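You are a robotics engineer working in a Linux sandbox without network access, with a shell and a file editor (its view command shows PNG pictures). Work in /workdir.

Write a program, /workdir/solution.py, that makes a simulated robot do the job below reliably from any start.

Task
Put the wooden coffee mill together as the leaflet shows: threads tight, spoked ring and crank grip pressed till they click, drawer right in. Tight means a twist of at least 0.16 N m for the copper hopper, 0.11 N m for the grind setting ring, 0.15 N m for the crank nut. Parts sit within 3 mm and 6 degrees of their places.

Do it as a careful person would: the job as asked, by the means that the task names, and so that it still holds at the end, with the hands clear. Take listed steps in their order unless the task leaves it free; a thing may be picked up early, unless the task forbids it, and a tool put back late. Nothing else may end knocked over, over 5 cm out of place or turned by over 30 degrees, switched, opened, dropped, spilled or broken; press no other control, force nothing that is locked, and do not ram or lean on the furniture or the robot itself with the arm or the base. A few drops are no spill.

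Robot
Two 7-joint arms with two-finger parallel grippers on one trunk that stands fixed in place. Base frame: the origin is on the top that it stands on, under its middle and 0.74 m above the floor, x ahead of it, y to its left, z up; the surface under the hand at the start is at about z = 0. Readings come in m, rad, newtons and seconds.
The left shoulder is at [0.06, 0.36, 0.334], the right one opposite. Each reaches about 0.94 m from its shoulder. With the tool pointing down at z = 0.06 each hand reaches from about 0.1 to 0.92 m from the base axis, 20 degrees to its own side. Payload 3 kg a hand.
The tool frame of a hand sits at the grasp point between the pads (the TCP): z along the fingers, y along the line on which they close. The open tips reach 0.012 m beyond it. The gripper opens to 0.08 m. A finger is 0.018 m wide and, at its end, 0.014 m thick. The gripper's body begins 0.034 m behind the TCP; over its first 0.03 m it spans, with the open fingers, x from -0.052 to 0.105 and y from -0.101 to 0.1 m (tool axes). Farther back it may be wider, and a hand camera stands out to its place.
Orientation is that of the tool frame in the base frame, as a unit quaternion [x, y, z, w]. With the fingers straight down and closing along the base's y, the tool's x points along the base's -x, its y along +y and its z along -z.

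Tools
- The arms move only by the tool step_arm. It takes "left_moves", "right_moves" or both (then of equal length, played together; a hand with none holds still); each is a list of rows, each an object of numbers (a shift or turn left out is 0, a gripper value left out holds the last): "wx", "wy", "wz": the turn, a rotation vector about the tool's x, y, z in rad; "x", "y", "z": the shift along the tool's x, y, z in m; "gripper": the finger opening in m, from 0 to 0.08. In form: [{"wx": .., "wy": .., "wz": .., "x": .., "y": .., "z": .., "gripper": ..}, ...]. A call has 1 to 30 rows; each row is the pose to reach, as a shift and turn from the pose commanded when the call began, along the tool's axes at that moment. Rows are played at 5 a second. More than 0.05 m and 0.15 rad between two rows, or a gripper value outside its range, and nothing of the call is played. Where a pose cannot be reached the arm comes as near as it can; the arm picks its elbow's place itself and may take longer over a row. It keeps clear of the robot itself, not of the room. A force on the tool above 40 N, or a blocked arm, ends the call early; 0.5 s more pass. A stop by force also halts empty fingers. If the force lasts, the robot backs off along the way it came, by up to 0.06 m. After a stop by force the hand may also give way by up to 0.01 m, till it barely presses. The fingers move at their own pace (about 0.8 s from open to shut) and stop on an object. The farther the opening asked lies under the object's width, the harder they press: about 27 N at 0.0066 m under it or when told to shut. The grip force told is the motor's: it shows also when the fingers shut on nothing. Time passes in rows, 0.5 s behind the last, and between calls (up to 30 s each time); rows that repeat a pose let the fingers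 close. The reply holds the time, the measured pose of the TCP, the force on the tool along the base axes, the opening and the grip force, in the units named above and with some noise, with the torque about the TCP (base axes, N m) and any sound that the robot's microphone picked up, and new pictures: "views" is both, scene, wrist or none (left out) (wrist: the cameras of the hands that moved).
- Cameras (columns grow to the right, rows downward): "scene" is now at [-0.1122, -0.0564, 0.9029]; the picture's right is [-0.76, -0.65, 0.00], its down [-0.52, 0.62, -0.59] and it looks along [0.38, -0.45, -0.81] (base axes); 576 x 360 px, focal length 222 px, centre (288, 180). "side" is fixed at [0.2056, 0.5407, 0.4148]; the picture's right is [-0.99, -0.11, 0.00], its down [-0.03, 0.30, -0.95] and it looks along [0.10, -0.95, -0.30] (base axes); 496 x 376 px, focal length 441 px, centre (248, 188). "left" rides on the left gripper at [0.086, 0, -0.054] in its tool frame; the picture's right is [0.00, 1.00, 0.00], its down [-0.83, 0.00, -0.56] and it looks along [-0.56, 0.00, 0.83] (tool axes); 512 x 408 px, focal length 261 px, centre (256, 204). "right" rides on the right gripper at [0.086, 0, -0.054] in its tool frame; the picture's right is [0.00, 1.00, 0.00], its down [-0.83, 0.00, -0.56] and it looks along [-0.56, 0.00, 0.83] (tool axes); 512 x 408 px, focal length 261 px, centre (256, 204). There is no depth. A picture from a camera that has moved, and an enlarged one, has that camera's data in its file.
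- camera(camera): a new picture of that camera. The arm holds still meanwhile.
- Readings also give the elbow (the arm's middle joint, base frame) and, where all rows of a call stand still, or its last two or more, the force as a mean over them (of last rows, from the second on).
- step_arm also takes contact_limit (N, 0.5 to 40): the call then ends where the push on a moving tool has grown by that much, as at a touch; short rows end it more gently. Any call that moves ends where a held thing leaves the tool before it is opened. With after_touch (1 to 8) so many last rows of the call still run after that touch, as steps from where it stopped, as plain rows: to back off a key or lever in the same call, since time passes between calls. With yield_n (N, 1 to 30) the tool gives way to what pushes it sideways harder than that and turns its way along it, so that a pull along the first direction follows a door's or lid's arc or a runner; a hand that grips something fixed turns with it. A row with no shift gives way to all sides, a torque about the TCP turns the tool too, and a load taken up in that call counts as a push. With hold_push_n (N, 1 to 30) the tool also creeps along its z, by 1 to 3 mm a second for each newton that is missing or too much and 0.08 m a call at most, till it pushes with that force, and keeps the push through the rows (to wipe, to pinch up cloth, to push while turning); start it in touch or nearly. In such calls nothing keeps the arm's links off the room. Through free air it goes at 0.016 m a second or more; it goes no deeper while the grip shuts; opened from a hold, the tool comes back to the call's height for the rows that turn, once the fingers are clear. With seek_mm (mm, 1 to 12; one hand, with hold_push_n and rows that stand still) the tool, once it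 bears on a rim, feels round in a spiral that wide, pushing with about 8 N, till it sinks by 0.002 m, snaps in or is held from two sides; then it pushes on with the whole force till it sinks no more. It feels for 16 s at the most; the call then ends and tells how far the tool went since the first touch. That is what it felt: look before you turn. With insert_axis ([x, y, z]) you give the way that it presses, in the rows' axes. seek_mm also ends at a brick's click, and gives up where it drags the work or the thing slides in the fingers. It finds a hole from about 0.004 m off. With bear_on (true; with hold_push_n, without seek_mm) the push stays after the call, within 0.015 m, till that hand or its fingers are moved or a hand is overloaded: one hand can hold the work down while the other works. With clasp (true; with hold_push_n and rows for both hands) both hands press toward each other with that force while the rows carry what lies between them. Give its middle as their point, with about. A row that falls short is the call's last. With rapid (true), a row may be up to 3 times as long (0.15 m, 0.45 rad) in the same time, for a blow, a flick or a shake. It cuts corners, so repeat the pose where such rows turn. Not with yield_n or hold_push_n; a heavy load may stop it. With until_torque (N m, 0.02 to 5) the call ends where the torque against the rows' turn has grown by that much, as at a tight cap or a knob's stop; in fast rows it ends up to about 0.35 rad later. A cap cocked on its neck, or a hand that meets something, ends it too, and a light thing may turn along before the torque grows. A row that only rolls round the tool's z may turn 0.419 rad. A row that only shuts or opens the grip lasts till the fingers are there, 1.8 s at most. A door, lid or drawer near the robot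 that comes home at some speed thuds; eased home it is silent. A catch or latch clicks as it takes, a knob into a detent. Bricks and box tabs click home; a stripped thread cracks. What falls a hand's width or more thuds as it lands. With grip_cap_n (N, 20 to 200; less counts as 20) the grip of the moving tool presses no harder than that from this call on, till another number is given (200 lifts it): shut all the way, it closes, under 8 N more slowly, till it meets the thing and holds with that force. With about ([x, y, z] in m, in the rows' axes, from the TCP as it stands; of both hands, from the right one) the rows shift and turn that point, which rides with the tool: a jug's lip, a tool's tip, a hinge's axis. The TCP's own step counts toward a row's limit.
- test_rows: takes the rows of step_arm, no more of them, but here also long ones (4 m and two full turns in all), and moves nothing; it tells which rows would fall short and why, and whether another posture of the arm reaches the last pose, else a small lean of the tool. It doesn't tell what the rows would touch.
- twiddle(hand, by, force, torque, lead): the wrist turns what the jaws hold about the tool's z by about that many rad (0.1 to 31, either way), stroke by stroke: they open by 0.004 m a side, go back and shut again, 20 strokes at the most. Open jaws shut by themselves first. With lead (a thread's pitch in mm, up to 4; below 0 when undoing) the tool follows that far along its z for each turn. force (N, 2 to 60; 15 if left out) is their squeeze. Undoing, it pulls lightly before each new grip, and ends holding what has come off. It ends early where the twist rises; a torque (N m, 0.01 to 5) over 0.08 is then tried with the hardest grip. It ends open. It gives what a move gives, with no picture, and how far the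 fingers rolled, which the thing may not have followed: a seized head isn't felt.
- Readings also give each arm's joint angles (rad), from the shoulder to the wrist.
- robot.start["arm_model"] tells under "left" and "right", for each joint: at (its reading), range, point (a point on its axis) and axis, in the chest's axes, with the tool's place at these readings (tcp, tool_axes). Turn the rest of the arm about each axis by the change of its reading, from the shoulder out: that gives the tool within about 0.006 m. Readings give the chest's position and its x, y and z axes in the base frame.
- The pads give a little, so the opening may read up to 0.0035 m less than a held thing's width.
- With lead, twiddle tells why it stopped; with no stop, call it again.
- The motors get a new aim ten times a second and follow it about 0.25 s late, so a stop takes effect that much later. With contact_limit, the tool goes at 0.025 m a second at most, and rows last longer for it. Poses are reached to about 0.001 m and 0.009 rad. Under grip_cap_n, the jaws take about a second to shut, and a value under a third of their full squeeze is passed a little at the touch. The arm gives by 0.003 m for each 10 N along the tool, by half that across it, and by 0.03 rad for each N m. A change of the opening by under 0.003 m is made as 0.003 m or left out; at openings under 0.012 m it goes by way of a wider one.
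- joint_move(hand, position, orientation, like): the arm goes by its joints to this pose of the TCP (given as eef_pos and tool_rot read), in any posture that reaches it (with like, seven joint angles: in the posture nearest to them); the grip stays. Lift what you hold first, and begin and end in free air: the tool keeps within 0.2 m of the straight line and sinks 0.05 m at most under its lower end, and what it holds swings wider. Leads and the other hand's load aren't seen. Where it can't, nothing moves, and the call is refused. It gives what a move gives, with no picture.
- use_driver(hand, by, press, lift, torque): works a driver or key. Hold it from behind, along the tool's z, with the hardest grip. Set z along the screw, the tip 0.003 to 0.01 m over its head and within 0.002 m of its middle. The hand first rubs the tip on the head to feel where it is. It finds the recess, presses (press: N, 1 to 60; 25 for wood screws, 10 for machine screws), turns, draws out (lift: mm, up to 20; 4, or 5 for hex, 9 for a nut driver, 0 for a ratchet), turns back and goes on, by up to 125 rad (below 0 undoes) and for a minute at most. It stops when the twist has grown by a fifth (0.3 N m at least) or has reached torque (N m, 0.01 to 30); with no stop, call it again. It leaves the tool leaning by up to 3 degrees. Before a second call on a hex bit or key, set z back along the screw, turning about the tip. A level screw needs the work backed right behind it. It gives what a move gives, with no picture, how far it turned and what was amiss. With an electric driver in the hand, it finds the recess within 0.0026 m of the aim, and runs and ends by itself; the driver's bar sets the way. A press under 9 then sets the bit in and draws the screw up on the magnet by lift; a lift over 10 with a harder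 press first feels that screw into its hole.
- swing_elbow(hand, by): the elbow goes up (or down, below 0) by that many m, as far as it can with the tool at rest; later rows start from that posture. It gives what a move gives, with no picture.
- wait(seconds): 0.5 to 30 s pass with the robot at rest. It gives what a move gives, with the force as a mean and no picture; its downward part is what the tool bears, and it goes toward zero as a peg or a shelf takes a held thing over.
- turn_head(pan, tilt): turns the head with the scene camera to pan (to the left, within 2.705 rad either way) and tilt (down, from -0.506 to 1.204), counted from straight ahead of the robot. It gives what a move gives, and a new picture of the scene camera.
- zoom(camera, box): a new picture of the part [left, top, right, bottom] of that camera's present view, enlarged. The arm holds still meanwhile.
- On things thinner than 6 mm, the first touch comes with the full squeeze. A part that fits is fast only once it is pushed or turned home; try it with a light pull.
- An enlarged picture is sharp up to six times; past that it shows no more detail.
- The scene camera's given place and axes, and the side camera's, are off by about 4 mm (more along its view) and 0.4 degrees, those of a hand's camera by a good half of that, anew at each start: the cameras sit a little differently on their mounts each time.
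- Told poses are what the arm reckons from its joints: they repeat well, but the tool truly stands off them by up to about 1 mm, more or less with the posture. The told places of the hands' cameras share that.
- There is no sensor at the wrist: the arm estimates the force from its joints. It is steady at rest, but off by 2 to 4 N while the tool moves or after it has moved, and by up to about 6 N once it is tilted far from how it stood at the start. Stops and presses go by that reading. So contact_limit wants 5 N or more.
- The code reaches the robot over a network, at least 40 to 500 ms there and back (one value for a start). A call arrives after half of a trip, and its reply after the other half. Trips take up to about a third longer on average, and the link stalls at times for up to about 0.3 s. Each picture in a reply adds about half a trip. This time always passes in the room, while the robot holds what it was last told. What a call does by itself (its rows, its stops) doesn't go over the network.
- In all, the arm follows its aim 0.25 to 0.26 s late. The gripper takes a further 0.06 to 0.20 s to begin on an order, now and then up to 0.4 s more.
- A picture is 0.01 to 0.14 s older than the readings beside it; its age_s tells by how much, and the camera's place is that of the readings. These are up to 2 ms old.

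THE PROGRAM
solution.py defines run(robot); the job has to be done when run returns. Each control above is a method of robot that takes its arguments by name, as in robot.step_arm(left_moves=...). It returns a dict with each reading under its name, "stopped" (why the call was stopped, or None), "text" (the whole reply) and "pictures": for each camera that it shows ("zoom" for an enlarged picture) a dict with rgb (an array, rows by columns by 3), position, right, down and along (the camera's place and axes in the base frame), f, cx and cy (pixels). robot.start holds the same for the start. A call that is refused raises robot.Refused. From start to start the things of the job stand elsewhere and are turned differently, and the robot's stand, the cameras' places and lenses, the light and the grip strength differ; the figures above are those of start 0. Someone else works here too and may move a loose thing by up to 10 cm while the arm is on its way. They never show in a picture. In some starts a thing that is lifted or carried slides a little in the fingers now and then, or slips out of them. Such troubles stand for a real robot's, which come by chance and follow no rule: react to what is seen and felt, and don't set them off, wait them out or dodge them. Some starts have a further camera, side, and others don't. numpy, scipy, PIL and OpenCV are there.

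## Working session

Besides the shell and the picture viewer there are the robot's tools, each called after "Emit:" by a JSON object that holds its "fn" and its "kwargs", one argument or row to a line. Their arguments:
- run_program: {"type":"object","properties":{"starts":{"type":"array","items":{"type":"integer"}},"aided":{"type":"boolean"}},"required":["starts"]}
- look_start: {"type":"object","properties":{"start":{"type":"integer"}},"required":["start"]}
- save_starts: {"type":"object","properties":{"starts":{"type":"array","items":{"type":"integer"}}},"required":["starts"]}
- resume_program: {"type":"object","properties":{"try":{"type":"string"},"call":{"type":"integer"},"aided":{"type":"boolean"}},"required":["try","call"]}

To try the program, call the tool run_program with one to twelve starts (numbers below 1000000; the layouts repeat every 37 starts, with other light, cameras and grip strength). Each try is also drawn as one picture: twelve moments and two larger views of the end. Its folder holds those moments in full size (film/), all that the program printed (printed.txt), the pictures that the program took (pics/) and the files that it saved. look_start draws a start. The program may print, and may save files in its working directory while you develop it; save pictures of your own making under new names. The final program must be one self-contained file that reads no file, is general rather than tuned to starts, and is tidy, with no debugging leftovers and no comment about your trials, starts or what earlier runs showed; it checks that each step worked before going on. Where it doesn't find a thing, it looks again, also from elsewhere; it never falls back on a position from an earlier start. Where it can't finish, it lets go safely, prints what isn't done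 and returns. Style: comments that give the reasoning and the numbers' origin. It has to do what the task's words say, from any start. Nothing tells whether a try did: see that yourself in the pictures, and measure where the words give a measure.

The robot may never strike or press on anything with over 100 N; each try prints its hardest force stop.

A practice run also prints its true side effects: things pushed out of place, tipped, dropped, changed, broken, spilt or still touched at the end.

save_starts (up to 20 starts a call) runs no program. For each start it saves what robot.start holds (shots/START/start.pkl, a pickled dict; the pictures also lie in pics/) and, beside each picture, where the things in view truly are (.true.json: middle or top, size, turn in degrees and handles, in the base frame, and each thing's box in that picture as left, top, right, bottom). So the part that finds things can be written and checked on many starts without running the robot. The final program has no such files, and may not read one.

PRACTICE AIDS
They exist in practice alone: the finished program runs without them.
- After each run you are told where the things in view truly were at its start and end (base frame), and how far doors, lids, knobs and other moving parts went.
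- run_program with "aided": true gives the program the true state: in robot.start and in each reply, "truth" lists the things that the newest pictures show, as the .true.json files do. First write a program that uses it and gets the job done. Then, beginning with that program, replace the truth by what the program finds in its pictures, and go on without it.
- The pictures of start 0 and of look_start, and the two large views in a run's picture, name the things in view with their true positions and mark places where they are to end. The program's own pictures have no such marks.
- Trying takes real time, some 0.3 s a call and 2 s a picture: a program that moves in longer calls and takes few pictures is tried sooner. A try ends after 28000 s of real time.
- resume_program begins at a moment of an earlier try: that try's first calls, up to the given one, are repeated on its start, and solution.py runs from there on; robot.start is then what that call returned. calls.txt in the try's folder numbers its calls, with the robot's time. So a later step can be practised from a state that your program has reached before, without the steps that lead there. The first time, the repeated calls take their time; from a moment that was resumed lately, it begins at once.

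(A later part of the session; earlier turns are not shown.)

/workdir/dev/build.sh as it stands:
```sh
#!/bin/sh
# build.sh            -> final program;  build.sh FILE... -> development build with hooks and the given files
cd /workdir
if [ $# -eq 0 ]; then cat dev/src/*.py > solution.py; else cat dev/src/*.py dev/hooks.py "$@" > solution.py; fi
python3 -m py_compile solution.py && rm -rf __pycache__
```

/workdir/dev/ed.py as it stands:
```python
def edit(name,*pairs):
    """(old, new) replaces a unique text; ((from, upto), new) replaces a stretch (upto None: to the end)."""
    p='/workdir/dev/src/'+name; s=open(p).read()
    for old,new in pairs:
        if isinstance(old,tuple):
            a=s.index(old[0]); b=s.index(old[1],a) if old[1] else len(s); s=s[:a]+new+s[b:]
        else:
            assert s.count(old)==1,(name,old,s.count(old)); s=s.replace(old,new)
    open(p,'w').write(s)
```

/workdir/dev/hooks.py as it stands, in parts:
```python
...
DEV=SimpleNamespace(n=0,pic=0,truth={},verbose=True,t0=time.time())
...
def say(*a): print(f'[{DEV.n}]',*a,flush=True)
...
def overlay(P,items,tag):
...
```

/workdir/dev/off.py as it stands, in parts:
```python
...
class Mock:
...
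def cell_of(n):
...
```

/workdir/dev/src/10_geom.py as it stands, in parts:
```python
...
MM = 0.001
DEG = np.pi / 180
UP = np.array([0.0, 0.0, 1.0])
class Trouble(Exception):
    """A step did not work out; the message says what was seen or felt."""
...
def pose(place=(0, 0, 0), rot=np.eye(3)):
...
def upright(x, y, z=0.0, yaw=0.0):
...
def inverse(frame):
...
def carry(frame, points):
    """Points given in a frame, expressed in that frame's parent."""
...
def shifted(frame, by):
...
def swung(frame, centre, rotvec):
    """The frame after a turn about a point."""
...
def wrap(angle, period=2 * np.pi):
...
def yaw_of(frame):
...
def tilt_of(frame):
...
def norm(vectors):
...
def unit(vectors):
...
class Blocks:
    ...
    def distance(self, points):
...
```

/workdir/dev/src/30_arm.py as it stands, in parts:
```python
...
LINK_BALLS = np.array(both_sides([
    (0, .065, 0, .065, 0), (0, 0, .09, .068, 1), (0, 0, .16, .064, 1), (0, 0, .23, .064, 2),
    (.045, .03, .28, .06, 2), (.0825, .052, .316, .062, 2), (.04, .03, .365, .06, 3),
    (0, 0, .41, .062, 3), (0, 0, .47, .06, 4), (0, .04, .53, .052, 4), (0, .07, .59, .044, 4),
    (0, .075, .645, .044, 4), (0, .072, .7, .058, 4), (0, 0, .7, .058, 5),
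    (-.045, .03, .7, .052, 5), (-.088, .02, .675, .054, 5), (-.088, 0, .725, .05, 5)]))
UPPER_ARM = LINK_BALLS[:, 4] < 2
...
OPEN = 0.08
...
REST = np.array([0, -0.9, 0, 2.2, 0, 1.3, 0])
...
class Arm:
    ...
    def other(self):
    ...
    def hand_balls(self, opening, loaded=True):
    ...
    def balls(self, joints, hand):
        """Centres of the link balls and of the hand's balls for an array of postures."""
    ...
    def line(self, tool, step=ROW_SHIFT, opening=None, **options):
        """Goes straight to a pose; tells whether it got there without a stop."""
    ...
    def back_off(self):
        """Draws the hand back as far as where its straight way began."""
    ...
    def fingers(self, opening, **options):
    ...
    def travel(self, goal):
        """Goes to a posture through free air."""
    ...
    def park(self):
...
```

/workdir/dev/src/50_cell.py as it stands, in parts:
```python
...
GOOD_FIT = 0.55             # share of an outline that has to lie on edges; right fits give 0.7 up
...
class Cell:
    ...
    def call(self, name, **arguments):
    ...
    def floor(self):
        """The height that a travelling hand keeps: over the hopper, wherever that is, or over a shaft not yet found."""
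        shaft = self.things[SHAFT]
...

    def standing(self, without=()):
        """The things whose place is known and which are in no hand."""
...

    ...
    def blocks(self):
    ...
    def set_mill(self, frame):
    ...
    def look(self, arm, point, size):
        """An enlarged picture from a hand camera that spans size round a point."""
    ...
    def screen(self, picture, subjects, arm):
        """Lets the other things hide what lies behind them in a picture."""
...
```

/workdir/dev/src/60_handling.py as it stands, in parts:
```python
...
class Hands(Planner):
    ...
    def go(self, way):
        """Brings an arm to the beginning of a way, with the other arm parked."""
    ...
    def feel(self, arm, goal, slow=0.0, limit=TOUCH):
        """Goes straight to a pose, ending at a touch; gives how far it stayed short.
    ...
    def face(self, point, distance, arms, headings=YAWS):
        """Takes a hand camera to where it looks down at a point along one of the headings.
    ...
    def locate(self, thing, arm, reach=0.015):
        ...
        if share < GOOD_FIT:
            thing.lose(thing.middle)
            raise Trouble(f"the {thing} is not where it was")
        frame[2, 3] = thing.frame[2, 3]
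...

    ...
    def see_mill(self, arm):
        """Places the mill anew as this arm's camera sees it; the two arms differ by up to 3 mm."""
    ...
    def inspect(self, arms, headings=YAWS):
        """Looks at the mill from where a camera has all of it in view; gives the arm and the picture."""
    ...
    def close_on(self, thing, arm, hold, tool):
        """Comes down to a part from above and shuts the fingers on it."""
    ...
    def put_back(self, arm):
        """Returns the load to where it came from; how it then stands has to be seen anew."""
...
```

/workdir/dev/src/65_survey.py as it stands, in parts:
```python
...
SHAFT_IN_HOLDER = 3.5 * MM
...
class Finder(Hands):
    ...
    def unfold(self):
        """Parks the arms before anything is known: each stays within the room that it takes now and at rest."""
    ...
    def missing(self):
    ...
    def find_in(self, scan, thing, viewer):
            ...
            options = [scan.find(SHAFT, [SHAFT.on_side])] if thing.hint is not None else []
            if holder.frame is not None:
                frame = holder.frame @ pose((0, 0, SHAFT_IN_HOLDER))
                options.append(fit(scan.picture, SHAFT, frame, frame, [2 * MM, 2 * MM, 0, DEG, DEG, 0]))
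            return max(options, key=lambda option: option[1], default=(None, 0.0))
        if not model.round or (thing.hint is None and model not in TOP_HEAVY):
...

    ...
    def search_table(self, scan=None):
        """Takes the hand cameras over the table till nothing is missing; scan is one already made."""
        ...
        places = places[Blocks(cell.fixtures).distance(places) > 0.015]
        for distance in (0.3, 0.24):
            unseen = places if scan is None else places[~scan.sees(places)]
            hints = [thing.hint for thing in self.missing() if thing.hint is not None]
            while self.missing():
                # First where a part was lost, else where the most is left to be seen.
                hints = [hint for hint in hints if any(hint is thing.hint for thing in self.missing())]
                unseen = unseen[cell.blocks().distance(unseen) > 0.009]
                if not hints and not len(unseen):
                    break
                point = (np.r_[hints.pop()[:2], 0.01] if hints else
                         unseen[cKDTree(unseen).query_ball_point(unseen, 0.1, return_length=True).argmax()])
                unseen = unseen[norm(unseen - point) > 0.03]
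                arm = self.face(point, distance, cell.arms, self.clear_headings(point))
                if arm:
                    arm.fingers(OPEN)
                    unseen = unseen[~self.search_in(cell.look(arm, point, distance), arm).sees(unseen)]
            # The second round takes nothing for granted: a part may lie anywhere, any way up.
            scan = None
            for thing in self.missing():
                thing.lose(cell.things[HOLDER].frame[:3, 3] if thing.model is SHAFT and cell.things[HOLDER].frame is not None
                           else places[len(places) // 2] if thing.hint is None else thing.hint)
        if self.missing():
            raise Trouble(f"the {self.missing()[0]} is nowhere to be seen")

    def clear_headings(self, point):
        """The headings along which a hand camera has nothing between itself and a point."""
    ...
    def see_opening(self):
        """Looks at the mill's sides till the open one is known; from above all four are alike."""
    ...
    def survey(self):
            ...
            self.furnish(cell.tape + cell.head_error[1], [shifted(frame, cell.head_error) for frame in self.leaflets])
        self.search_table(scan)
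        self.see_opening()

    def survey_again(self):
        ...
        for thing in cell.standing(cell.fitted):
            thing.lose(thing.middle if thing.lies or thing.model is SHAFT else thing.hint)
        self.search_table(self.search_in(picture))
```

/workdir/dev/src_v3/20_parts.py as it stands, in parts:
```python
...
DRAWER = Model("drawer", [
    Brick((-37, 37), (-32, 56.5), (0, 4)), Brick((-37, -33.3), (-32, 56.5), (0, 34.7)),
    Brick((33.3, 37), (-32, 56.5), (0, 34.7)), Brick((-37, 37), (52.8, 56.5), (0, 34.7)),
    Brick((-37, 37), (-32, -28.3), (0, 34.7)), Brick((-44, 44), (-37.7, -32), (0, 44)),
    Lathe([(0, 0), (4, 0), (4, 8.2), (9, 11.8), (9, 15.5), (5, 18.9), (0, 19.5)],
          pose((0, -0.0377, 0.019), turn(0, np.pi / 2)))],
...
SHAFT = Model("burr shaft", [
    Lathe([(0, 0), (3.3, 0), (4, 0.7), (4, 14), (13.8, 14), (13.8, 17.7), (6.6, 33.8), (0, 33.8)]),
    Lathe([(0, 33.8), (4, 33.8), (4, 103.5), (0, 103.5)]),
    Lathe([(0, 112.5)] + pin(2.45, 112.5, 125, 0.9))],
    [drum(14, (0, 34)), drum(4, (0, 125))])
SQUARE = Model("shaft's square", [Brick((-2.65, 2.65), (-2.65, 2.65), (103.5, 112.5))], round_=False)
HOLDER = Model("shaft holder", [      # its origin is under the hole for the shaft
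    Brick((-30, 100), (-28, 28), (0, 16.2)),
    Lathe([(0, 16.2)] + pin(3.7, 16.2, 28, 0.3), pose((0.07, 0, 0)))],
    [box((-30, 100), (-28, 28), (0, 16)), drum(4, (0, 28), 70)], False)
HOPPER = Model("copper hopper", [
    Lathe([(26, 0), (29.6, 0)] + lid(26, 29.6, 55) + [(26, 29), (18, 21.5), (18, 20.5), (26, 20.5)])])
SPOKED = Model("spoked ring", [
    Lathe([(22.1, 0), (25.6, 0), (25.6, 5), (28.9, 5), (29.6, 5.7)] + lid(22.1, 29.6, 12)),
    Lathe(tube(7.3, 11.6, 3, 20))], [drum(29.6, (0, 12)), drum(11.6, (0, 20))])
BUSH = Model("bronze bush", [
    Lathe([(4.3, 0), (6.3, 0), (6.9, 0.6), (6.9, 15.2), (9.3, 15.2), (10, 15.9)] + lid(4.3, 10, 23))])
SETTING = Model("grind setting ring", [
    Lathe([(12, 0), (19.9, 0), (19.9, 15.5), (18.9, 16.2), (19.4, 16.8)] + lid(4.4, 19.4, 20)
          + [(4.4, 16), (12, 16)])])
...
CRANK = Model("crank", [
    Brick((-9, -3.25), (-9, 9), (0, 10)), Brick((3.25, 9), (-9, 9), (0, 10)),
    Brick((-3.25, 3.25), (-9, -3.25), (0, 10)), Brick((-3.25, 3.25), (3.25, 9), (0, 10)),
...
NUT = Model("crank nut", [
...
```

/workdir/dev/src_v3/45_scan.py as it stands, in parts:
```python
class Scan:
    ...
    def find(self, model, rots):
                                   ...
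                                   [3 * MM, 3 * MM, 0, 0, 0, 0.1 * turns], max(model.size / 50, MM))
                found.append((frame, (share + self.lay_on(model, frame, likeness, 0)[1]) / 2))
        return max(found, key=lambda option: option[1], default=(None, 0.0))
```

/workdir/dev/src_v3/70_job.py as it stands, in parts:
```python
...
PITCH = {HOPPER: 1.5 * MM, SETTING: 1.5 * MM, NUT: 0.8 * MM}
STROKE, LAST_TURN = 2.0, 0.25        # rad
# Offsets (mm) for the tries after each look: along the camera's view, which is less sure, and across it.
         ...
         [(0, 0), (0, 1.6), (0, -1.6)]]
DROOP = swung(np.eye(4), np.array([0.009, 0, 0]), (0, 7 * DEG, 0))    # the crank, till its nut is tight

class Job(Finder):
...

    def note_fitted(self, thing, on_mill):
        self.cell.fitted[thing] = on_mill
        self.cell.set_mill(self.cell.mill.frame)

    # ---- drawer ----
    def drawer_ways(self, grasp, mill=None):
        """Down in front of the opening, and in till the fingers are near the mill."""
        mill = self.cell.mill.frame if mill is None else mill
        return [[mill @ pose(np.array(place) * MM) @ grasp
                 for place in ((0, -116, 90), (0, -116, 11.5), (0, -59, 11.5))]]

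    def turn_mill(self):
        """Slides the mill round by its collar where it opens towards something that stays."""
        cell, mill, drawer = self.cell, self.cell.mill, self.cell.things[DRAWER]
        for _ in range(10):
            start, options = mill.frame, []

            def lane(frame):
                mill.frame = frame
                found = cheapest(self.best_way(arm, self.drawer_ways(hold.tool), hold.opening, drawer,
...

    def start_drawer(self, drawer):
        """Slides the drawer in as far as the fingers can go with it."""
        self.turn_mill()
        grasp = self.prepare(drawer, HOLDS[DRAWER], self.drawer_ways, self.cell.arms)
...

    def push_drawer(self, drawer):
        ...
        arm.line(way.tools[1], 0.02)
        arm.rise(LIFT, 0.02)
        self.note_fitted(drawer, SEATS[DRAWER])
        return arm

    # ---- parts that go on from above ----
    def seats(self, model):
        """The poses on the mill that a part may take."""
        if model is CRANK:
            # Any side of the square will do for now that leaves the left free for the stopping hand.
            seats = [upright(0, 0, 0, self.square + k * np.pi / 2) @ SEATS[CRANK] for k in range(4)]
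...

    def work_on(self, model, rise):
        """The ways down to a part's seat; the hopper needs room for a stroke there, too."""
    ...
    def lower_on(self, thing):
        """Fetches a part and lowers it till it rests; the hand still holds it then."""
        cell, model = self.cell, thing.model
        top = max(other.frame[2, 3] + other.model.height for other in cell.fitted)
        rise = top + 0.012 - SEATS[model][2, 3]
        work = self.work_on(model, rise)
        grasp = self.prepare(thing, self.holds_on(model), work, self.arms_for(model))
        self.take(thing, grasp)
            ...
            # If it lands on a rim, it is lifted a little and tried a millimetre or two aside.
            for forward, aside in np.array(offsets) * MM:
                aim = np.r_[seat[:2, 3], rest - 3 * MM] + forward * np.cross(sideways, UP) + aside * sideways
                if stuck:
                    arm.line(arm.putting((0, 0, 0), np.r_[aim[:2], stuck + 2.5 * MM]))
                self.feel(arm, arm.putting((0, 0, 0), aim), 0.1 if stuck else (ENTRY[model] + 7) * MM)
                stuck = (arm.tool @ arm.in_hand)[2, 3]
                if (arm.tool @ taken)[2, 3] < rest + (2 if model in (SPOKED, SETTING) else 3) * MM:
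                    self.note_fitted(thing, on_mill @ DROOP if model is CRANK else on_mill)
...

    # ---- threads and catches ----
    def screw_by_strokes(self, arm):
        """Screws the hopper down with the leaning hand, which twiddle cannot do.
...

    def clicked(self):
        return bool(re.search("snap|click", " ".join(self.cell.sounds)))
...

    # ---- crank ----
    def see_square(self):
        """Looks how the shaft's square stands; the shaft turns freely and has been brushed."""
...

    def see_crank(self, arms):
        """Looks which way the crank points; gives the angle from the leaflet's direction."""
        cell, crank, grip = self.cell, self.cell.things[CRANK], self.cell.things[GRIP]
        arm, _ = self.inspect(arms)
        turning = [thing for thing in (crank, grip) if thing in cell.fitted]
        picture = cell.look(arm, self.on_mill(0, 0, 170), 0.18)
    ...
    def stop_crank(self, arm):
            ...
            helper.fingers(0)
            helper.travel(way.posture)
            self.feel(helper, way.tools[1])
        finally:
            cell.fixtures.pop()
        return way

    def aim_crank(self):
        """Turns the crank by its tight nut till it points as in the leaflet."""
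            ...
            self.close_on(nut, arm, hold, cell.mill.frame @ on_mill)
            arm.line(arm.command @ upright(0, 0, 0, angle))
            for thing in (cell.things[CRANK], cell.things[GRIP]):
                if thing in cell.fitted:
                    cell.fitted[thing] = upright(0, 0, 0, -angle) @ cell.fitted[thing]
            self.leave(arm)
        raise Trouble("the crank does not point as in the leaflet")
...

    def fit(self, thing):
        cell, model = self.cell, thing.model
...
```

```bash
cd /workdir/dev; python3 - <<'E'
from ed import edit
edit('45_scan.py',("found.append((frame, (share + self.lay_on(model, frame, likeness, 0)[1]) / 2))",
 "# In doubt, a part stands upright.\n                found.append((frame, (share + self.lay_on(model, frame, likeness, 0)[1] + 0.05 * (frame[2, 2] - 1)) / 2))"))
edit('50_cell.py',(('''        """The height that a travelling hand keeps''','    def standing'),'''        """The height that a travelling hand keeps: over the hopper, and over whatever is not found yet."""
        return max([0.06] + [thing.model.height + 0.01 for thing in self.things.values() if thing.frame is None])

'''))
edit('60_handling.py',('''            thing.lose(thing.middle)
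            raise Trouble(f"the {thing} is not where it was")''','''            for lost in [thing] + [cell.things[HOLDER]] * (thing.model is SHAFT and not thing.lies):
                lost.lose(lost.middle)
            raise Trouble(f"the {thing} is not where it was")'''))
edit('65_survey.py',
 (("        for distance in (0.3, 0.24):","        if self.missing():\n            raise"),'''        for distance in (0.3, 0.24):
            unseen, tried = places if scan is None else places[~scan.sees(places)], []
            while self.missing():
                # First where a part was lost, else where the most is left to be seen.
                hinted = [thing for thing in self.missing() if thing.hint is not None and thing not in tried]
                unseen = unseen[cell.blocks().distance(unseen) > 0.009]
                if hinted:
                    point, tried = np.r_[hinted[0].hint[:2], 0.01], tried + hinted[:1]
                elif len(unseen):
                    point = unseen[cKDTree(unseen).query_ball_point(unseen, 0.1, return_length=True).argmax()]
                else:
                    break
                unseen = unseen[norm(unseen - point) > 0.03]
                arm = self.face(point, distance, cell.arms, self.clear_headings(point))
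                if arm:
                    arm.fingers(OPEN)
                    unseen = unseen[~self.search_in(cell.look(arm, point, distance), arm).sees(unseen)]
            # The second round takes nothing for granted: a part may be anywhere, any way up.
            scan = None
            for thing in self.missing():
                thing.lose(places.mean(0) if thing.hint is None else thing.hint)
'''),
 ('''            if holder.frame is not None:
                frame = holder.frame @ pose((0, 0, SHAFT_IN_HOLDER))
''','''            if holder.frame is not None:
                frame = holder.frame @ pose((0, 0, SHAFT_IN_HOLDER))
                thing.hint = frame[:3, 3] if thing.hint is None else thing.hint
'''),
 ("thing.lose(thing.middle if thing.lies or thing.model is SHAFT else thing.hint)","thing.lose(thing.middle if thing.lies else thing.hint)"),
 ('''        self.search_table(scan)
        self.see_opening()
''','''        self.search_table(scan)
        self.see_opening()
'''))
edit('70_job.py',
 ('''    def note_fitted(self, thing, on_mill):
        self.cell.fitted[thing] = on_mill
        self.cell.set_mill(self.cell.mill.frame)
''','''    def note_fitted(self, thing, on_mill):
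        self.cell.fitted[thing] = on_mill
        self.cell.set_mill(self.cell.mill.frame)

    def see_gap(self, thing, arm, axis, reach):
        """Looks how far a part on the mill still is from its seat, along an axis of the mill."""
        cell, model = self.cell, thing.model
        seated = pose(np.where(axis, SEATS[model][:3, 3], cell.fitted[thing][:3, 3]), cell.fitted[thing][:3, :3])
        frame, direction = cell.mill.frame @ seated, cell.mill.frame[:3, :3] @ axis
        picture = cell.look(arm, carry(frame, model.middle), model.size + 0.02)
        cell.screen(picture, [thing], arm)
        start, _ = best_shift(picture, model, shifted(frame, 0.4 * reach * direction), [direction], 0.6 * reach, 0.4 * MM)
        seen, share = fit(picture, model, start, cell.mill.frame, np.r_[np.where(axis, MM, 0.3 * MM), 0, 0, 0], MM)
        if share < GOOD_FIT:
            raise Trouble(f"the {thing} is not seen in its place")
        gap = (seen - frame)[:3, 3] @ direction
        self.note_fitted(thing, shifted(seated, gap * np.array(axis) * (gap > SEATED)))
        return gap
'''),
 ("STROKE, LAST_TURN","SEATED = 2 * MM      # the task allows 3; a picture tells a gap to about 1\nSTROKE, LAST_TURN"),
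 (("    def start_drawer(self, drawer):","        self.turn_mill()"),'''    def start_drawer(self, drawer):
        """Slides the drawer in as far as the fingers can go with it."""
'''),
 ('''        arm.rise(LIFT, 0.02)
        self.note_fitted(drawer, SEATS[DRAWER])
        return arm
''','''        arm.rise(LIFT, 0.02)
        self.note_fitted(drawer, SEATS[DRAWER])
        self.check_drawer(drawer)

    def check_drawer(self, drawer):
        arm, _ = self.see_front(self.cell.arms)
        if self.see_gap(drawer, arm, (0, -1, 0), 0.045) > SEATED:
            raise Trouble("the drawer is not right in")
'''),
 ('''        cell, model = self.cell, thing.model
        top = max(other.frame[2, 3] + other.model.height for other in cell.fitted)
        rise = top + 0.012 - SEATS[model][2, 3]
        work = self.work_on(model, rise)
''','''        cell, model = self.cell, thing.model
        rise = self.rise_for(model)
        work = self.work_on(model, rise)
'''),
 ('''    def work_on(self, model, rise):''','''    def rise_for(self, model):
        """From how far above its seat a part comes down: from over all that is on the mill."""
        return max(other.frame[2, 3] + other.model.height for other in self.cell.fitted) + 0.012 - SEATS[model][2, 3]

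    def work_on(self, model, rise):'''),
 ('''            for forward, aside in np.array(offsets) * MM:
                aim = np.r_[seat[:2, 3], rest - 3 * MM] + forward * np.cross(sideways, UP) + aside * sideways
''','''            for forward, aside in np.array(offsets) * MM:
                offset = forward * np.cross(sideways, UP) + aside * sideways
                if stuck and SEATS[BUSH][2, 3] < rest and stuck < rest + (ENTRY[model] - 2) * MM:
                    # It is on the shaft by now, where 5 N from the side lever the spoked ring out.
                    offset = unit(offset) * 0.6 * MM
                aim = np.r_[seat[:2, 3], rest - 3 * MM] + offset
'''),
 ('''    # ---- threads and catches ----
''','''    def take_on_mill(self, thing, twist):
        """Takes hold of a part that is on the mill already, with room to screw it on by an angle."""
        cell, model = self.cell, thing.model

        def ways(hold):
            tools = [thing.frame @ upright(0, 0, 0, spin) @ hold.tool for spin in YAWS]
            return [way_down(tool, 0.06) + [swung(tool, thing.middle, -twist * UP)] for tool in tools]

        for hold in self.holds_on(model):
            way = cheapest(self.best_way(arm, ways(hold), hold.opening, thing) for arm in self.arms_for(model))
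            if way:
                arm, on_mill = way.arm, inverse(cell.mill.frame) @ way.tools[1]
                self.go(way)
                arm.fingers(hold.opening)
                self.see_mill(arm)
                self.close_on(thing, arm, hold, cell.mill.frame @ on_mill)
                return arm
        raise Trouble(f"no hand reaches the {thing} on the mill")

    # ---- threads and catches ----
'''),
 ('''    def clicked(self):''','''    def screw_on(self, thing):
        cell, model = self.cell, thing.model
        arm = self.take_on_mill(thing, STROKE * (model is HOPPER)) if thing in cell.fitted else self.lower_on(thing)
        if model is HOPPER:
            self.screw_by_strokes(arm)
        elif model is SETTING:
            self.twiddle(arm, 0.2)
        else:
            self.stop_crank(arm)
            self.twiddle(arm, 0.25)
            arm.other.back_off()
            arm.other.park()
        self.leave(arm)
        if model is NUT:
            self.see_crank(True)
        arm, _ = self.inspect([arm])
        if self.see_gap(thing, arm, (0, 0, 1), 0.008) > SEATED:
            raise Trouble(f"the {thing} is not screwed right down")

    def clicked(self):'''),
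 ('''    # ---- crank ----
''','''    def snap_ring_in(self, ring):
        if ring in self.cell.fitted:
            self.press_ring()
        else:
            arm = self.lower_on(ring)
            self.press(arm)
            self.leave(arm)

    def close_catches(self):
        """Presses home again what was heard to spring open; the sound does not tell which catch it was."""
        cell = self.cell
        with contextlib.suppress(Trouble):
            if cell.open_catches:
                self.press_ring()
        if cell.open_catches and cell.things[GRIP] in cell.fitted:
            self.press_grip(cell.things[GRIP])
        if cell.open_catches:
            raise Trouble("a catch has sprung open")

    # ---- crank ----
'''),
 ('''    def see_crank(self, arms):
        """Looks which way the crank points; gives the angle from the leaflet's direction."""
        cell, crank, grip = self.cell, self.cell.things[CRANK], self.cell.things[GRIP]
        arm, _ = self.inspect(arms)
''','''    def see_crank(self, level):
        """Looks which way the crank points, level or drooping; gives the angle from the leaflet's direction."""
        cell, crank, grip = self.cell, self.cell.things[CRANK], self.cell.things[GRIP]
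        self.note_fitted(crank, upright(0, 0, 0, yaw_of(cell.fitted[crank])) @ SEATS[CRANK] @ (np.eye(4) if level else DROOP))
        arm, _ = self.inspect(cell.arms)
'''),
 ('''            helper.travel(way.posture)
            self.feel(helper, way.tools[1])
        finally:
            cell.fixtures.pop()
        return way
''','''            helper.travel(way.posture)
            helper.way_in = way.tools
            self.feel(helper, way.tools[1])
        finally:
            cell.fixtures.pop()
'''),
 (("    def aim_crank(self):","            arm.line(arm.command @ upright(0, 0, 0, angle))"),'''    def aim_crank(self, grip):
        """Turns the crank by its tight nut till it points as in the leaflet."""
        cell = self.cell
        for _ in range(4):
            angle = self.see_crank(True)
            if abs(angle) < 1.2 * DEG:
                return
            arm = self.take_on_mill(cell.things[NUT], angle)
'''),
 ('''            for thing in (cell.things[CRANK], cell.things[GRIP]):
                if thing in cell.fitted:
                    cell.fitted[thing] = upright(0, 0, 0, -angle) @ cell.fitted[thing]
''','''            for thing in (cell.things[CRANK], grip):
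                cell.fitted[thing] = upright(0, 0, 0, -angle) @ cell.fitted[thing]
'''),
 (("    def fit(self, thing):",None),'''    # ---- the whole job ----
    def put_on(self, thing):
        if thing.model is CRANK:
            self.see_square()
        if thing not in self.cell.fitted:
            self.leave(self.lower_on(thing))

    def steps(self, model):
        """What has to be done with a part. Each step can be taken up again after trouble."""
        if model in PITCH:
            return [self.screw_on]
        return {DRAWER: [self.start_drawer, self.push_drawer], SPOKED: [self.snap_ring_in],
                GRIP: [self.put_on, self.press_grip]}.get(model, [self.put_on])

    def free_hands(self):
        """Lets go of everything where it is safe, and draws the hands back."""
        for arm in sorted(self.cell.arms, key=lambda arm: arm.load is not None):
            if arm.load in self.cell.fitted:
                self.leave(arm)
            elif arm.load:
                self.put_back(arm)
            arm.back_off()

    def persist(self, step, *arguments):
        """Does a step. After trouble it frees the hands, looks round and tries again."""
        for attempt in range(ATTEMPTS):
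            try:
                if attempt:
                    self.free_hands()
                if attempt and step != self.survey:
                    (self.search_table if attempt % 2 else self.survey_again)()
                return step(*arguments)
            except (Trouble, self.cell.robot.Refused) as trouble:
                if attempt == ATTEMPTS - 1:
                    raise Trouble(trouble) from trouble
                print(f"Trouble: {trouble}. Trying again.")

    def run(self):
        cell, to_do = self.cell, list(SEATS)
        try:
            self.persist(self.survey)
            while to_do:
                for step in self.steps(to_do[0]):
                    self.persist(step, cell.things[to_do[0]])
                    self.persist(self.close_catches)
                to_do.pop(0)
            self.persist(self.aim_crank, cell.things[GRIP])
            self.persist(self.close_catches)
            print("The coffee mill is put together.")
        except Trouble as trouble:
            print(f"Giving up: {trouble}.", "Not done: " + (", ".join(model.name for model in to_do) or "the last checks"))
        for last in (self.free_hands, cell.left.park, cell.right.park):
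            with contextlib.suppress(Trouble, cell.robot.Refused):
                last()


def run(robot):
    Job(Cell(robot)).run()
'''),
 ("DROOP = swung","ATTEMPTS = 7\nDROOP = swung"))
E
cat > x10.py <<'E'
# unaided whole job with logging
def brief(t): return '%s %s y%.0f t%.0f'%(t.model.name.split()[-1][:6],(t.middle[:2]*1e3).round(0),yaw_of(t.frame)/DEG,tilt_of(t.frame)/DEG)
def quiet(f):
    def g(*a,**k):
        q=getattr(DEV,'quiet',0); DEV.quiet=1; DEV.shares=[]
        try: return f(*a,**k)
        finally: DEV.quiet=q
    return g
_fi=quiet(Finder.find_in)
def find_in(s,scan,thing,viewer):
    f,m=_fi(s,scan,thing,viewer); DEV.found.append('%s %.2f'%(thing.model.name.split()[-1][:5],m)+(' t%.0f'%(tilt_of(f)/DEG) if f is not None and tilt_of(f)>.3 else '')); DEV.items+=[(thing.model,f)]*(f is not None and m>.5); return f,m
Finder.find_in=find_in
_si=Finder.search_in
def search_in(s,P,viewer=None):
    DEV.found=[]; DEV.items=[]; t=time.time(); sc=_si(s,P,viewer); overlay(P,DEV.items,'scan')
    say('scan fit%03d'%DEV.pic,viewer and viewer.side,' '.join(DEV.found),'| missing',[str(t) for t in s.missing()],'%.0fs'%(time.time()-t)); return sc
Finder.search_in=search_in
_sv=Finder.survey
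def survey(s):
    _sv(s); say('SURVEY tape %.3f head error'%s.cell.tape,s.cell.head_error*1e3,'; '.join(brief(t) for t in s.cell.standing()))
Finder.survey=survey
_sq=Job.see_square
def see_square(s):
    P,f=_sq(s); overlay(P,[(SQUARE,f)],'square'); say('square %.1f'%(wrap(yaw_of(f),np.pi/2)/DEG),'pic',DEV.pic)
Job.see_square=see_square
_sg=Job.see_guide
def see_guide(s,a):
    d=_sg(s,a); d.any() and say('  guide',d*1e3); return d
Job.see_guide=see_guide
_gap=Job.see_gap
def see_gap(s,t,*a):
    g=_gap(s,t,*a); say('GAP',t,'%.1f'%(g*1e3)); return g
Job.see_gap=see_gap
_lo=Job.lower_on
def lower_on(s,t):
    a=_lo(s,t); say('  landed',t,s.foot(a)*1e3); return a
Job.lower_on=lower_on
_ps=Job.persist
def persist(s,step,*a):
    if step!=s.close_catches or s.cell.open_catches: say('=====',step.__name__,*a,'t %.0f'%s.cell.reply['t'],'real %.0f'%(time.time()-DEV.t0))
    return _ps(s,step,*a)
Job.persist=persist
_fh=Job.free_hands
def free_hands(s):
    s.cell.call('camera',camera='scene')
    for a in s.cell.arms:
        if abs(a.joints-REST).max()>.1: s.cell.call('camera',camera=a.side)
    _fh(s)
Job.free_hands=free_hands
def run(robot):
    DEV.verbose=False
    try: Job(Cell(robot)).run()
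    except Exception: traceback.print_exc(file=__import__('sys').stdout,limit=-3)
    say('END real %.0f'%(time.time()-DEV.t0)); print('.'*1400)
E
sed -i 's/^def edit/def edit/' ed.py; ./build.sh dev/x10.py; cat > unf.py <<'E'
from off import *
for n in range(37):
    r=Mock(n); c=Cell(r); r.cell=c; j=Job(c); t=time.time(); q0=[a.joints for a in c.arms]; W=[]
    o=Arm.joint_line
    def jl(a,g):
        W.append((a,a.joints,g)); return o(a,g)
    Arm.joint_line=jl
    try: j.unfold(); res='ok'
    except Trouble as e: res=str(e)
    Arm.joint_line=o
    try:
        ct=cell_of(n); B=ct.blocks(); gap=1
        for a,p,g in W:
            h=a.hand_balls(OPEN); L,T=a.balls(np.linspace(p,g,20),h); gap=min(gap,(B.distance(L[:,~UPPER_ARM])-LINK_BALLS[~UPPER_ARM,3]).min(),(B.distance(T)-h[:,3]).min())
    except KeyError: gap=np.nan
    print(n,res,len(W),'%.3f'%gap,'%.0fs'%(time.time()-t),end='; ',flush=True)
E
python3 unf.py
```

```text
0 ok 3 0.105 2s; 1 ok 3 0.003 0s; 2 ok 3 0.097 0s; 3 ok 3 0.053 0s; 4 ok 3 0.044 0s; 5 ok 4 0.130 0s; 6 ok 3 0.036 0s; 7 ok 3 0.027 3s; 8 ok 3 -0.011 0s; 9 ok 3 0.037 0s; 10 ok 2 0.025 0s; 11 ok 3 0.105 2s; 12 ok 2 0.055 0s; 13 ok 4 nan 0s; 14 ok 3 0.044 0s; 15 ok 2 0.053 0s; 16 ok 4 0.038 0s; 17 ok 2 0.073 0s; 18 ok 3 0.082 0s; 19 ok 4 0.053 2s; 20 ok 4 0.041 0s; 21 ok 2 0.023 0s; 22 ok 2 0.034 0s; 23 ok 3 0.095 2s; 24 ok 3 0.001 0s; 25 ok 3 0.018 0s; 26 ok 3 0.053 0s; 27 ok 3 0.044 0s; 28 ok 3 -0.002 0s; 29 ok 3 0.101 0s; 30 ok 3 0.053 0s; 31 ok 3 0.049 0s; 32 ok 2 0.016 0s; 33 ok 3 0.084 2s; 34 ok 3 0.042 0s; 35 ok 2 0.005 0s; 36 ok 3 0.027 0s; 
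```

```bash
cd /workdir/dev
sed -i 's/for n in range(37):/for n in map(int,sys.argv[1:]):/; s/gap=min(gap,.*/G=np.concatenate([B.distances(L[:,~UPPER_ARM])-LINK_BALLS[~UPPER_ARM,3][:,None],B.distances(T)-h[:,3,None]],1); k=np.unravel_index(G.argmin(),G.shape); gap=min(gap,G.min()); G.min()<.02 and print("\\n ",a.side,"step,ball,block",[int(i) for i in k],G.min((1,2))[::3]*1e3)/' unf.py; python3 unf.py 1 8 24 28 35 32
```

```text
  left step,ball,block [0, 12, 2] [  2.95  25.34  56.17 101.35 157.94 194.07 174.88]
1 ok 3 0.003 0s; 
  left step,ball,block [0, 12, 2] [-11.14  17.98  55.57 104.45 162.04 192.66 174.47]
8 ok 3 -0.011 0s; 
  left step,ball,block [0, 64, 13] [ 19.14  48.83  71.77 110.38 162.02 192.87 174.46]

  right step,ball,block [9, 20, 1] [1.46 1.09 0.86 0.77 0.82 1.02 1.37]

  right step,ball,block [0, 20, 1] [ 1.52 12.06 22.3  31.83 40.23 47.09 52.04]
24 ok 3 0.001 0s; 
  left step,ball,block [0, 12, 2] [ -1.61  14.68  42.78  88.5  148.09 195.73 175.23]

  right step,ball,block [10, 20, 1] [12.62 12.31 12.12 12.04 12.08 12.23 12.51]

  right step,ball,block [0, 20, 1] [12.62 20.6  28.24 35.35 41.75 47.25 51.69]
28 ok 3 -0.002 0s; 
  left step,ball,block [0, 12, 2] [ 14.69  34.08  62.65 106.11 161.33 193.67 174.8 ]

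  right step,ball,block [0, 44, 1] [  4.59  24.14  44.64  62.13  76.92  89.8  100.19]
35 ok 2 0.005 0s; 
  left step,ball,block [0, 58, 13] [ 15.69  40.07  59.18  97.95 152.67 195.82 175.25]
32 ok 2 0.016 0s; 
```

Emit:
{"fn": "run_program", "kwargs": {
  "starts": [3,8,22,24]
}}

```text
start 3: the program ran to its end; ended at 16 s after 13 calls; force stops 0; side effects: none; picture: runs/035_start3/film.png
truly, at the start (base frame, m): wooden coffee mill middle [0.423, -0.133, 0.04], turned -91.0 degrees; grounds drawer middle [0.288, -0.41, 0.022], turned 168.0 degrees; ring burr middle [0.102, -0.19, 0.01], turned -41.0 degrees; burr shaft middle [0.431, -0.3, 0.066], turned -89.0 degrees; bronze bush middle [0.262, -0.236, 0.012], turned -160.0 degrees; crank spacer middle [0.317, -0.221, 0.004], turned -138.0 degrees; mill crank middle [0.252, 0.01, 0.012], turned 62.0 degrees; copper hopper middle [0.218, -0.117, 0.028], turned 55.0 degrees; spoked bearing ring middle [0.418, 0.107, 0.01], turned -141.0 degrees; grind setting ring middle [0.299, -0.097, 0.01], turned -91.0 degrees; crank nut middle [0.395, -0.01, 0.009], turned 109.0 degrees; crank grip middle [0.326, 0.115, 0.014], turned -128.0 degrees; shaft holder middle [0.432, -0.335, 0.014], turned -89.0 degrees; leaflet middle [0.614, -0.078, 0.133], turned -89.0 degrees; mesh filter middle [0.44, 0.25, 0.032], turned -90.0 degrees; teal dripper middle [0.31, 0.239, 0.033], turned -90.0 degrees
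truly, at the end (base frame, m): wooden coffee mill middle [0.423, -0.133, 0.04], turned -91.0 degrees; grounds drawer middle [0.288, -0.41, 0.022], turned 168.0 degrees; ring burr middle [0.102, -0.19, 0.01], turned -41.0 degrees; burr shaft middle [0.431, -0.3, 0.066], turned -89.0 degrees; bronze bush middle [0.262, -0.236, 0.012], turned -160.0 degrees; crank spacer middle [0.317, -0.221, 0.004], turned -138.0 degrees; mill crank middle [0.252, 0.01, 0.012], turned 62.0 degrees; copper hopper middle [0.218, -0.117, 0.028], turned 55.0 degrees; spoked bearing ring middle [0.418, 0.107, 0.01], turned -141.0 degrees; grind setting ring middle [0.299, -0.097, 0.01], turned -91.0 degrees; crank nut middle [0.395, -0.01, 0.009], turned 109.0 degrees; crank grip middle [0.326, 0.115, 0.014], turned -128.0 degrees
98   0.  ] yaw 1.9 tilt 0.0 share 0.97
[4]   fit002 leaflet at [520.48 430.68   0.  ] yaw -0.2 tilt 0.0 share 0.90
Traceback (most recent call last):
  File "solution.py", line 2603, in search_in
    DEV.found=[]; DEV.items=[]; t=time.time(); sc=_si(s,P,viewer); overlay(P,DEV.items,'scan')
                                                  ~~~^^^^^^^^^^^^
  File "solution.py", line 1824, in search_in
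    frame, merit = self.find_in(scan, thing, viewer)
                   ~~~~~~~~~~~~^^^^^^^^^^^^^^^^^^^^^
  File "solution.py", line 2599, in find_in
    f,m=_fi(s,scan,thing,viewer); DEV.found.append('%s %.2f'%(thing.model.name.split()[-1][:5],m)+(' t%.0f'%(tilt_of(f)/DEG) if f is not None and tilt_of(f)>.3 else '')); DEV.items+=[(thing.model,f)]*(f is not None and m>.5); return f,m
                                                                                                                                                                                      ~~~~~~~~~~~~~~~~~^^~~~~~~~~~~~~~~~~~~~~~~~
TypeError: can't multiply sequence by non-int of type 'numpy.bool'
[13] END real 35
........................................................................................................................................................................................................................................................................................................................................................................................................................................................................................................................................................................................................................................................................................................................................................................................................................................................................................................................................................................................................................................................................................................................................................................................................................................................................................................................................................................................................................................................

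start 8: the program ran to its end; ended at 12 s after 15 calls; force stops 0; side effects: none; picture: runs/035_start8/film.png
truly, at the start (base frame, m): wooden coffee mill middle [0.419, -0.117, 0.04], turned -86.0 degrees; grounds drawer middle [0.246, -0.372, 0.022], turned 53.0 degrees; ring burr middle [0.27, -0.203, 0.01], turned -18.0 degrees; burr shaft middle [0.457, -0.237, 0.066], turned -95.0 degrees; crank spacer middle [0.23, 0.072, 0.004], turned -58.0 degrees; mill crank middle [0.228, 0.003, 0.012], turned 163.0 degrees; copper hopper middle [0.48, 0.011, 0.028], turned 89.0 degrees; spoked bearing ring middle [0.455, 0.115, 0.01], turned -80.0 degrees; grind setting ring middle [0.384, 0.002, 0.01], turned 77.0 degrees; crank nut middle [0.248, -0.139, 0.009], turned 110.0 degrees; crank grip middle [0.294, 0.088, 0.014], turned 117.0 degrees; shaft holder middle [0.454, -0.272, 0.014], turned -95.0 degrees; leaflet middle [0.624, -0.12, 0.133], turned -90.0 degrees; leaflet middle [0.624, 0.435, 0.133], turned -90.0 degrees; mesh filter middle [0.44, 0.25, 0.032], turned -90.0 degrees; walnut post middle [0.475, 0.43, 0.074], turned -90.0 degrees
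truly, at the end (base frame, m): wooden coffee mill middle [0.419, -0.117, 0.04], turned -86.0 degrees; grounds drawer middle [0.246, -0.372, 0.022], turned 53.0 degrees; ring burr middle [0.27, -0.203, 0.01], turned -18.0 degrees; burr shaft middle [0.457, -0.237, 0.066], turned -95.0 degrees; crank spacer middle [0.23, 0.072, 0.004], turned -58.0 degrees; mill crank middle [0.228, 0.003, 0.012], turned 163.0 degrees; copper hopper middle [0.48, 0.011, 0.028], turned 89.0 degrees; spoked bearing ring middle [0.455, 0.115, 0.01], turned -80.0 degrees; grind setting ring middle [0.384, 0.002, 0.01], turned 77.0 degrees; crank nut middle [0.248, -0.139, 0.009], turned 110.0 degrees; crank grip middle [0.294, 0.088, 0.014], turned 117.0 degrees
2    0.  ] yaw -0.3 tilt 0.0 share 0.99
[5]   fit002 leaflet at [536.3  434.45   0.  ] yaw 0.2 tilt 0.0 share 0.92
Traceback (most recent call last):
  File "solution.py", line 2603, in search_in
    DEV.found=[]; DEV.items=[]; t=time.time(); sc=_si(s,P,viewer); overlay(P,DEV.items,'scan')
                                                  ~~~^^^^^^^^^^^^
  File "solution.py", line 1824, in search_in
    frame, merit = self.find_in(scan, thing, viewer)
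                   ~~~~~~~~~~~~^^^^^^^^^^^^^^^^^^^^^
  File "solution.py", line 2599, in find_in
    f,m=_fi(s,scan,thing,viewer); DEV.found.append('%s %.2f'%(thing.model.name.split()[-1][:5],m)+(' t%.0f'%(tilt_of(f)/DEG) if f is not None and tilt_of(f)>.3 else '')); DEV.items+=[(thing.model,f)]*(f is not None and m>.5); return f,m
                                                                                                                                                                                      ~~~~~~~~~~~~~~~~~^^~~~~~~~~~~~~~~~~~~~~~~~
TypeError: can't multiply sequence by non-int of type 'numpy.bool'
[14] END real 32
........................................................................................................................................................................................................................................................................................................................................................................................................................................................................................................................................................................................................................................................................................................................................................................................................................................................................................................................................................................................................................................................................................................................................................................................................................................................................................................................................................................................................................................................

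start 22: the program ran to its end; ended at 12 s after 14 calls; force stops 0; side effects: none; picture: runs/035_start22/film.png
truly, at the start (base frame, m): wooden coffee mill middle [0.433, -0.108, 0.04], turned -176.0 degrees; grounds drawer middle [0.23, -0.233, 0.022], turned 46.0 degrees; ring burr middle [0.344, -0.285, 0.01], turned -87.0 degrees; burr shaft middle [0.463, -0.285, 0.066], turned -101.0 degrees; bronze bush middle [0.274, -0.132, 0.012], turned 144.0 degrees; crank spacer middle [0.333, 0.063, 0.004], turned -87.0 degrees; mill crank middle [0.184, -0.043, 0.012], turned -148.0 degrees; copper hopper middle [0.402, 0.025, 0.028], turned 168.0 degrees; spoked bearing ring middle [0.429, 0.132, 0.01], turned 95.0 degrees; grind setting ring middle [0.276, -0.054, 0.01], turned -159.0 degrees; crank nut middle [0.259, 0.142, 0.009], turned 57.0 degrees; crank grip middle [0.243, 0.023, 0.014], turned -124.0 degrees; leaflet middle [0.624, -0.12, 0.133], turned -90.0 degrees; shaft holder middle [0.457, -0.32, 0.014], turned -101.0 degrees; mesh filter middle [0.44, 0.25, 0.032], turned -90.0 degrees
truly, at the end (base frame, m): wooden coffee mill middle [0.433, -0.108, 0.04], turned -176.0 degrees; grounds drawer middle [0.23, -0.233, 0.022], turned 46.0 degrees; ring burr middle [0.344, -0.285, 0.01], turned -87.0 degrees; burr shaft middle [0.463, -0.285, 0.066], turned -101.0 degrees; bronze bush middle [0.274, -0.132, 0.012], turned 144.0 degrees; crank spacer middle [0.333, 0.063, 0.004], turned -87.0 degrees; mill crank middle [0.184, -0.043, 0.012], turned -148.0 degrees; copper hopper middle [0.402, 0.025, 0.028], turned 168.0 degrees; spoked bearing ring middle [0.429, 0.132, 0.01], turned 95.0 degrees; grind setting ring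 middle [0.276, -0.054, 0.01], turned -159.0 degrees; crank nut middle [0.259, 0.142, 0.009], turned 57.0 degrees; crank grip middle [0.243, 0.023, 0.014], turned -124.0 degrees
     0.  ] yaw -0.7 tilt 0.0 share 0.91
[4]   fit002 leaflet at [535.01 429.4    0.  ] yaw 1.6 tilt 0.0 share 0.90
Traceback (most recent call last):
  File "solution.py", line 2603, in search_in
    DEV.found=[]; DEV.items=[]; t=time.time(); sc=_si(s,P,viewer); overlay(P,DEV.items,'scan')
                                                  ~~~^^^^^^^^^^^^
  File "solution.py", line 1824, in search_in
    frame, merit = self.find_in(scan, thing, viewer)
                   ~~~~~~~~~~~~^^^^^^^^^^^^^^^^^^^^^
  File "solution.py", line 2599, in find_in
    f,m=_fi(s,scan,thing,viewer); DEV.found.append('%s %.2f'%(thing.model.name.split()[-1][:5],m)+(' t%.0f'%(tilt_of(f)/DEG) if f is not None and tilt_of(f)>.3 else '')); DEV.items+=[(thing.model,f)]*(f is not None and m>.5); return f,m
                                                                                                                                                                                      ~~~~~~~~~~~~~~~~~^^~~~~~~~~~~~~~~~~~~~~~~~
TypeError: can't multiply sequence by non-int of type 'numpy.bool'
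[13] END real 32
........................................................................................................................................................................................................................................................................................................................................................................................................................................................................................................................................................................................................................................................................................................................................................................................................................................................................................................................................................................................................................................................................................................................................................................................................................................................................................................................................................................................................................................................

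start 24: the program ran to its end; ended at 17 s after 13 calls; force stops 0; side effects: none; picture: runs/035_start24/film.png
truly, at the start (base frame, m): wooden coffee mill middle [0.408, -0.133, 0.04], turned -89.0 degrees; grounds drawer middle [0.359, -0.439, 0.022], turned 71.0 degrees; ring burr middle [0.186, -0.191, 0.01], turned -43.0 degrees; burr shaft middle [0.437, -0.256, 0.066], turned -99.0 degrees; bronze bush middle [0.336, -0.262, 0.012], turned -137.0 degrees; crank spacer middle [0.352, -0.284, 0.004], turned 89.0 degrees; mill crank middle [0.177, -0.123, 0.012], turned -14.0 degrees; copper hopper middle [0.246, -0.03, 0.028], turned 104.0 degrees; spoked bearing ring middle [0.37, 0.124, 0.01], turned -90.0 degrees; grind setting ring middle [0.403, -0.02, 0.01], turned 113.0 degrees; crank nut middle [0.213, 0.114, 0.009], turned -134.0 degrees; crank grip middle [0.288, 0.066, 0.014], turned -67.0 degrees; leaflet middle [0.605, -0.146, 0.133], turned -92.0 degrees; shaft holder middle [0.431, -0.291, 0.014], turned -99.0 degrees; mesh filter middle [0.44, 0.25, 0.032], turned -90.0 degrees; leaflet middle [0.624, 0.435, 0.133], turned -90.0 degrees
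truly, at the end (base frame, m): wooden coffee mill middle [0.408, -0.133, 0.04], turned -89.0 degrees; grounds drawer middle [0.359, -0.439, 0.022], turned 71.0 degrees; ring burr middle [0.186, -0.191, 0.01], turned -43.0 degrees; burr shaft middle [0.437, -0.256, 0.066], turned -99.0 degrees; bronze bush middle [0.336, -0.262, 0.012], turned -137.0 degrees; crank spacer middle [0.352, -0.284, 0.004], turned 89.0 degrees; mill crank middle [0.177, -0.123, 0.012], turned -14.0 degrees; copper hopper middle [0.246, -0.03, 0.028], turned 104.0 degrees; spoked bearing ring middle [0.37, 0.124, 0.01], turned -90.0 degrees; grind setting ring middle [0.403, -0.02, 0.01], turned 113.0 degrees; crank nut middle [0.213, 0.114, 0.009], turned -134.0 degrees; crank grip middle [0.288, 0.066, 0.014], turned -67.0 degrees
3    0.  ] yaw -2.0 tilt 0.0 share 0.99
[4]   fit002 leaflet at [528.65 443.6    0.  ] yaw 0.8 tilt 0.0 share 0.91
Traceback (most recent call last):
  File "solution.py", line 2603, in search_in
    DEV.found=[]; DEV.items=[]; t=time.time(); sc=_si(s,P,viewer); overlay(P,DEV.items,'scan')
                                                  ~~~^^^^^^^^^^^^
  File "solution.py", line 1824, in search_in
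    frame, merit = self.find_in(scan, thing, viewer)
                   ~~~~~~~~~~~~^^^^^^^^^^^^^^^^^^^^^
  File "solution.py", line 2599, in find_in
    f,m=_fi(s,scan,thing,viewer); DEV.found.append('%s %.2f'%(thing.model.name.split()[-1][:5],m)+(' t%.0f'%(tilt_of(f)/DEG) if f is not None and tilt_of(f)>.3 else '')); DEV.items+=[(thing.model,f)]*(f is not None and m>.5); return f,m
                                                                                                                                                                                      ~~~~~~~~~~~~~~~~~^^~~~~~~~~~~~~~~~~~~~~~~~
TypeError: can't multiply sequence by non-int of type 'numpy.bool'
[13] END real 36
........................................................................................................................................................................................................................................................................................................................................................................................................................................................................................................................................................................................................................................................................................................................................................................................................................................................................................................................................................................................................................................................................................................................................................................................................................................................................................................................................................................................................................................................
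```

```bash
cd /workdir/dev; sed -i 's/\*(f is not None and m>.5)/*bool(f is not None and m>.5)/' x10.py; ./build.sh dev/x10.py; python3 -m pyflakes ../solution.py 2>/dev/null | head; grep -n "TOP_HEAVY\|see_crank" src/*.py | cut -c1-150
```

```text
src/65_survey.py:10:TOP_HEAVY = (BUSH, GRIP)        # these fall over by themselves
src/65_survey.py:127:        if not model.round or (thing.hint is None and model not in TOP_HEAVY):
src/65_survey.py:148:        for model in TOP_HEAVY if viewer is None else []:
src/70_job.py:327:            self.see_crank(True)
src/70_job.py:403:    def see_crank(self, level):
src/70_job.py:452:            angle = self.see_crank(True)
```

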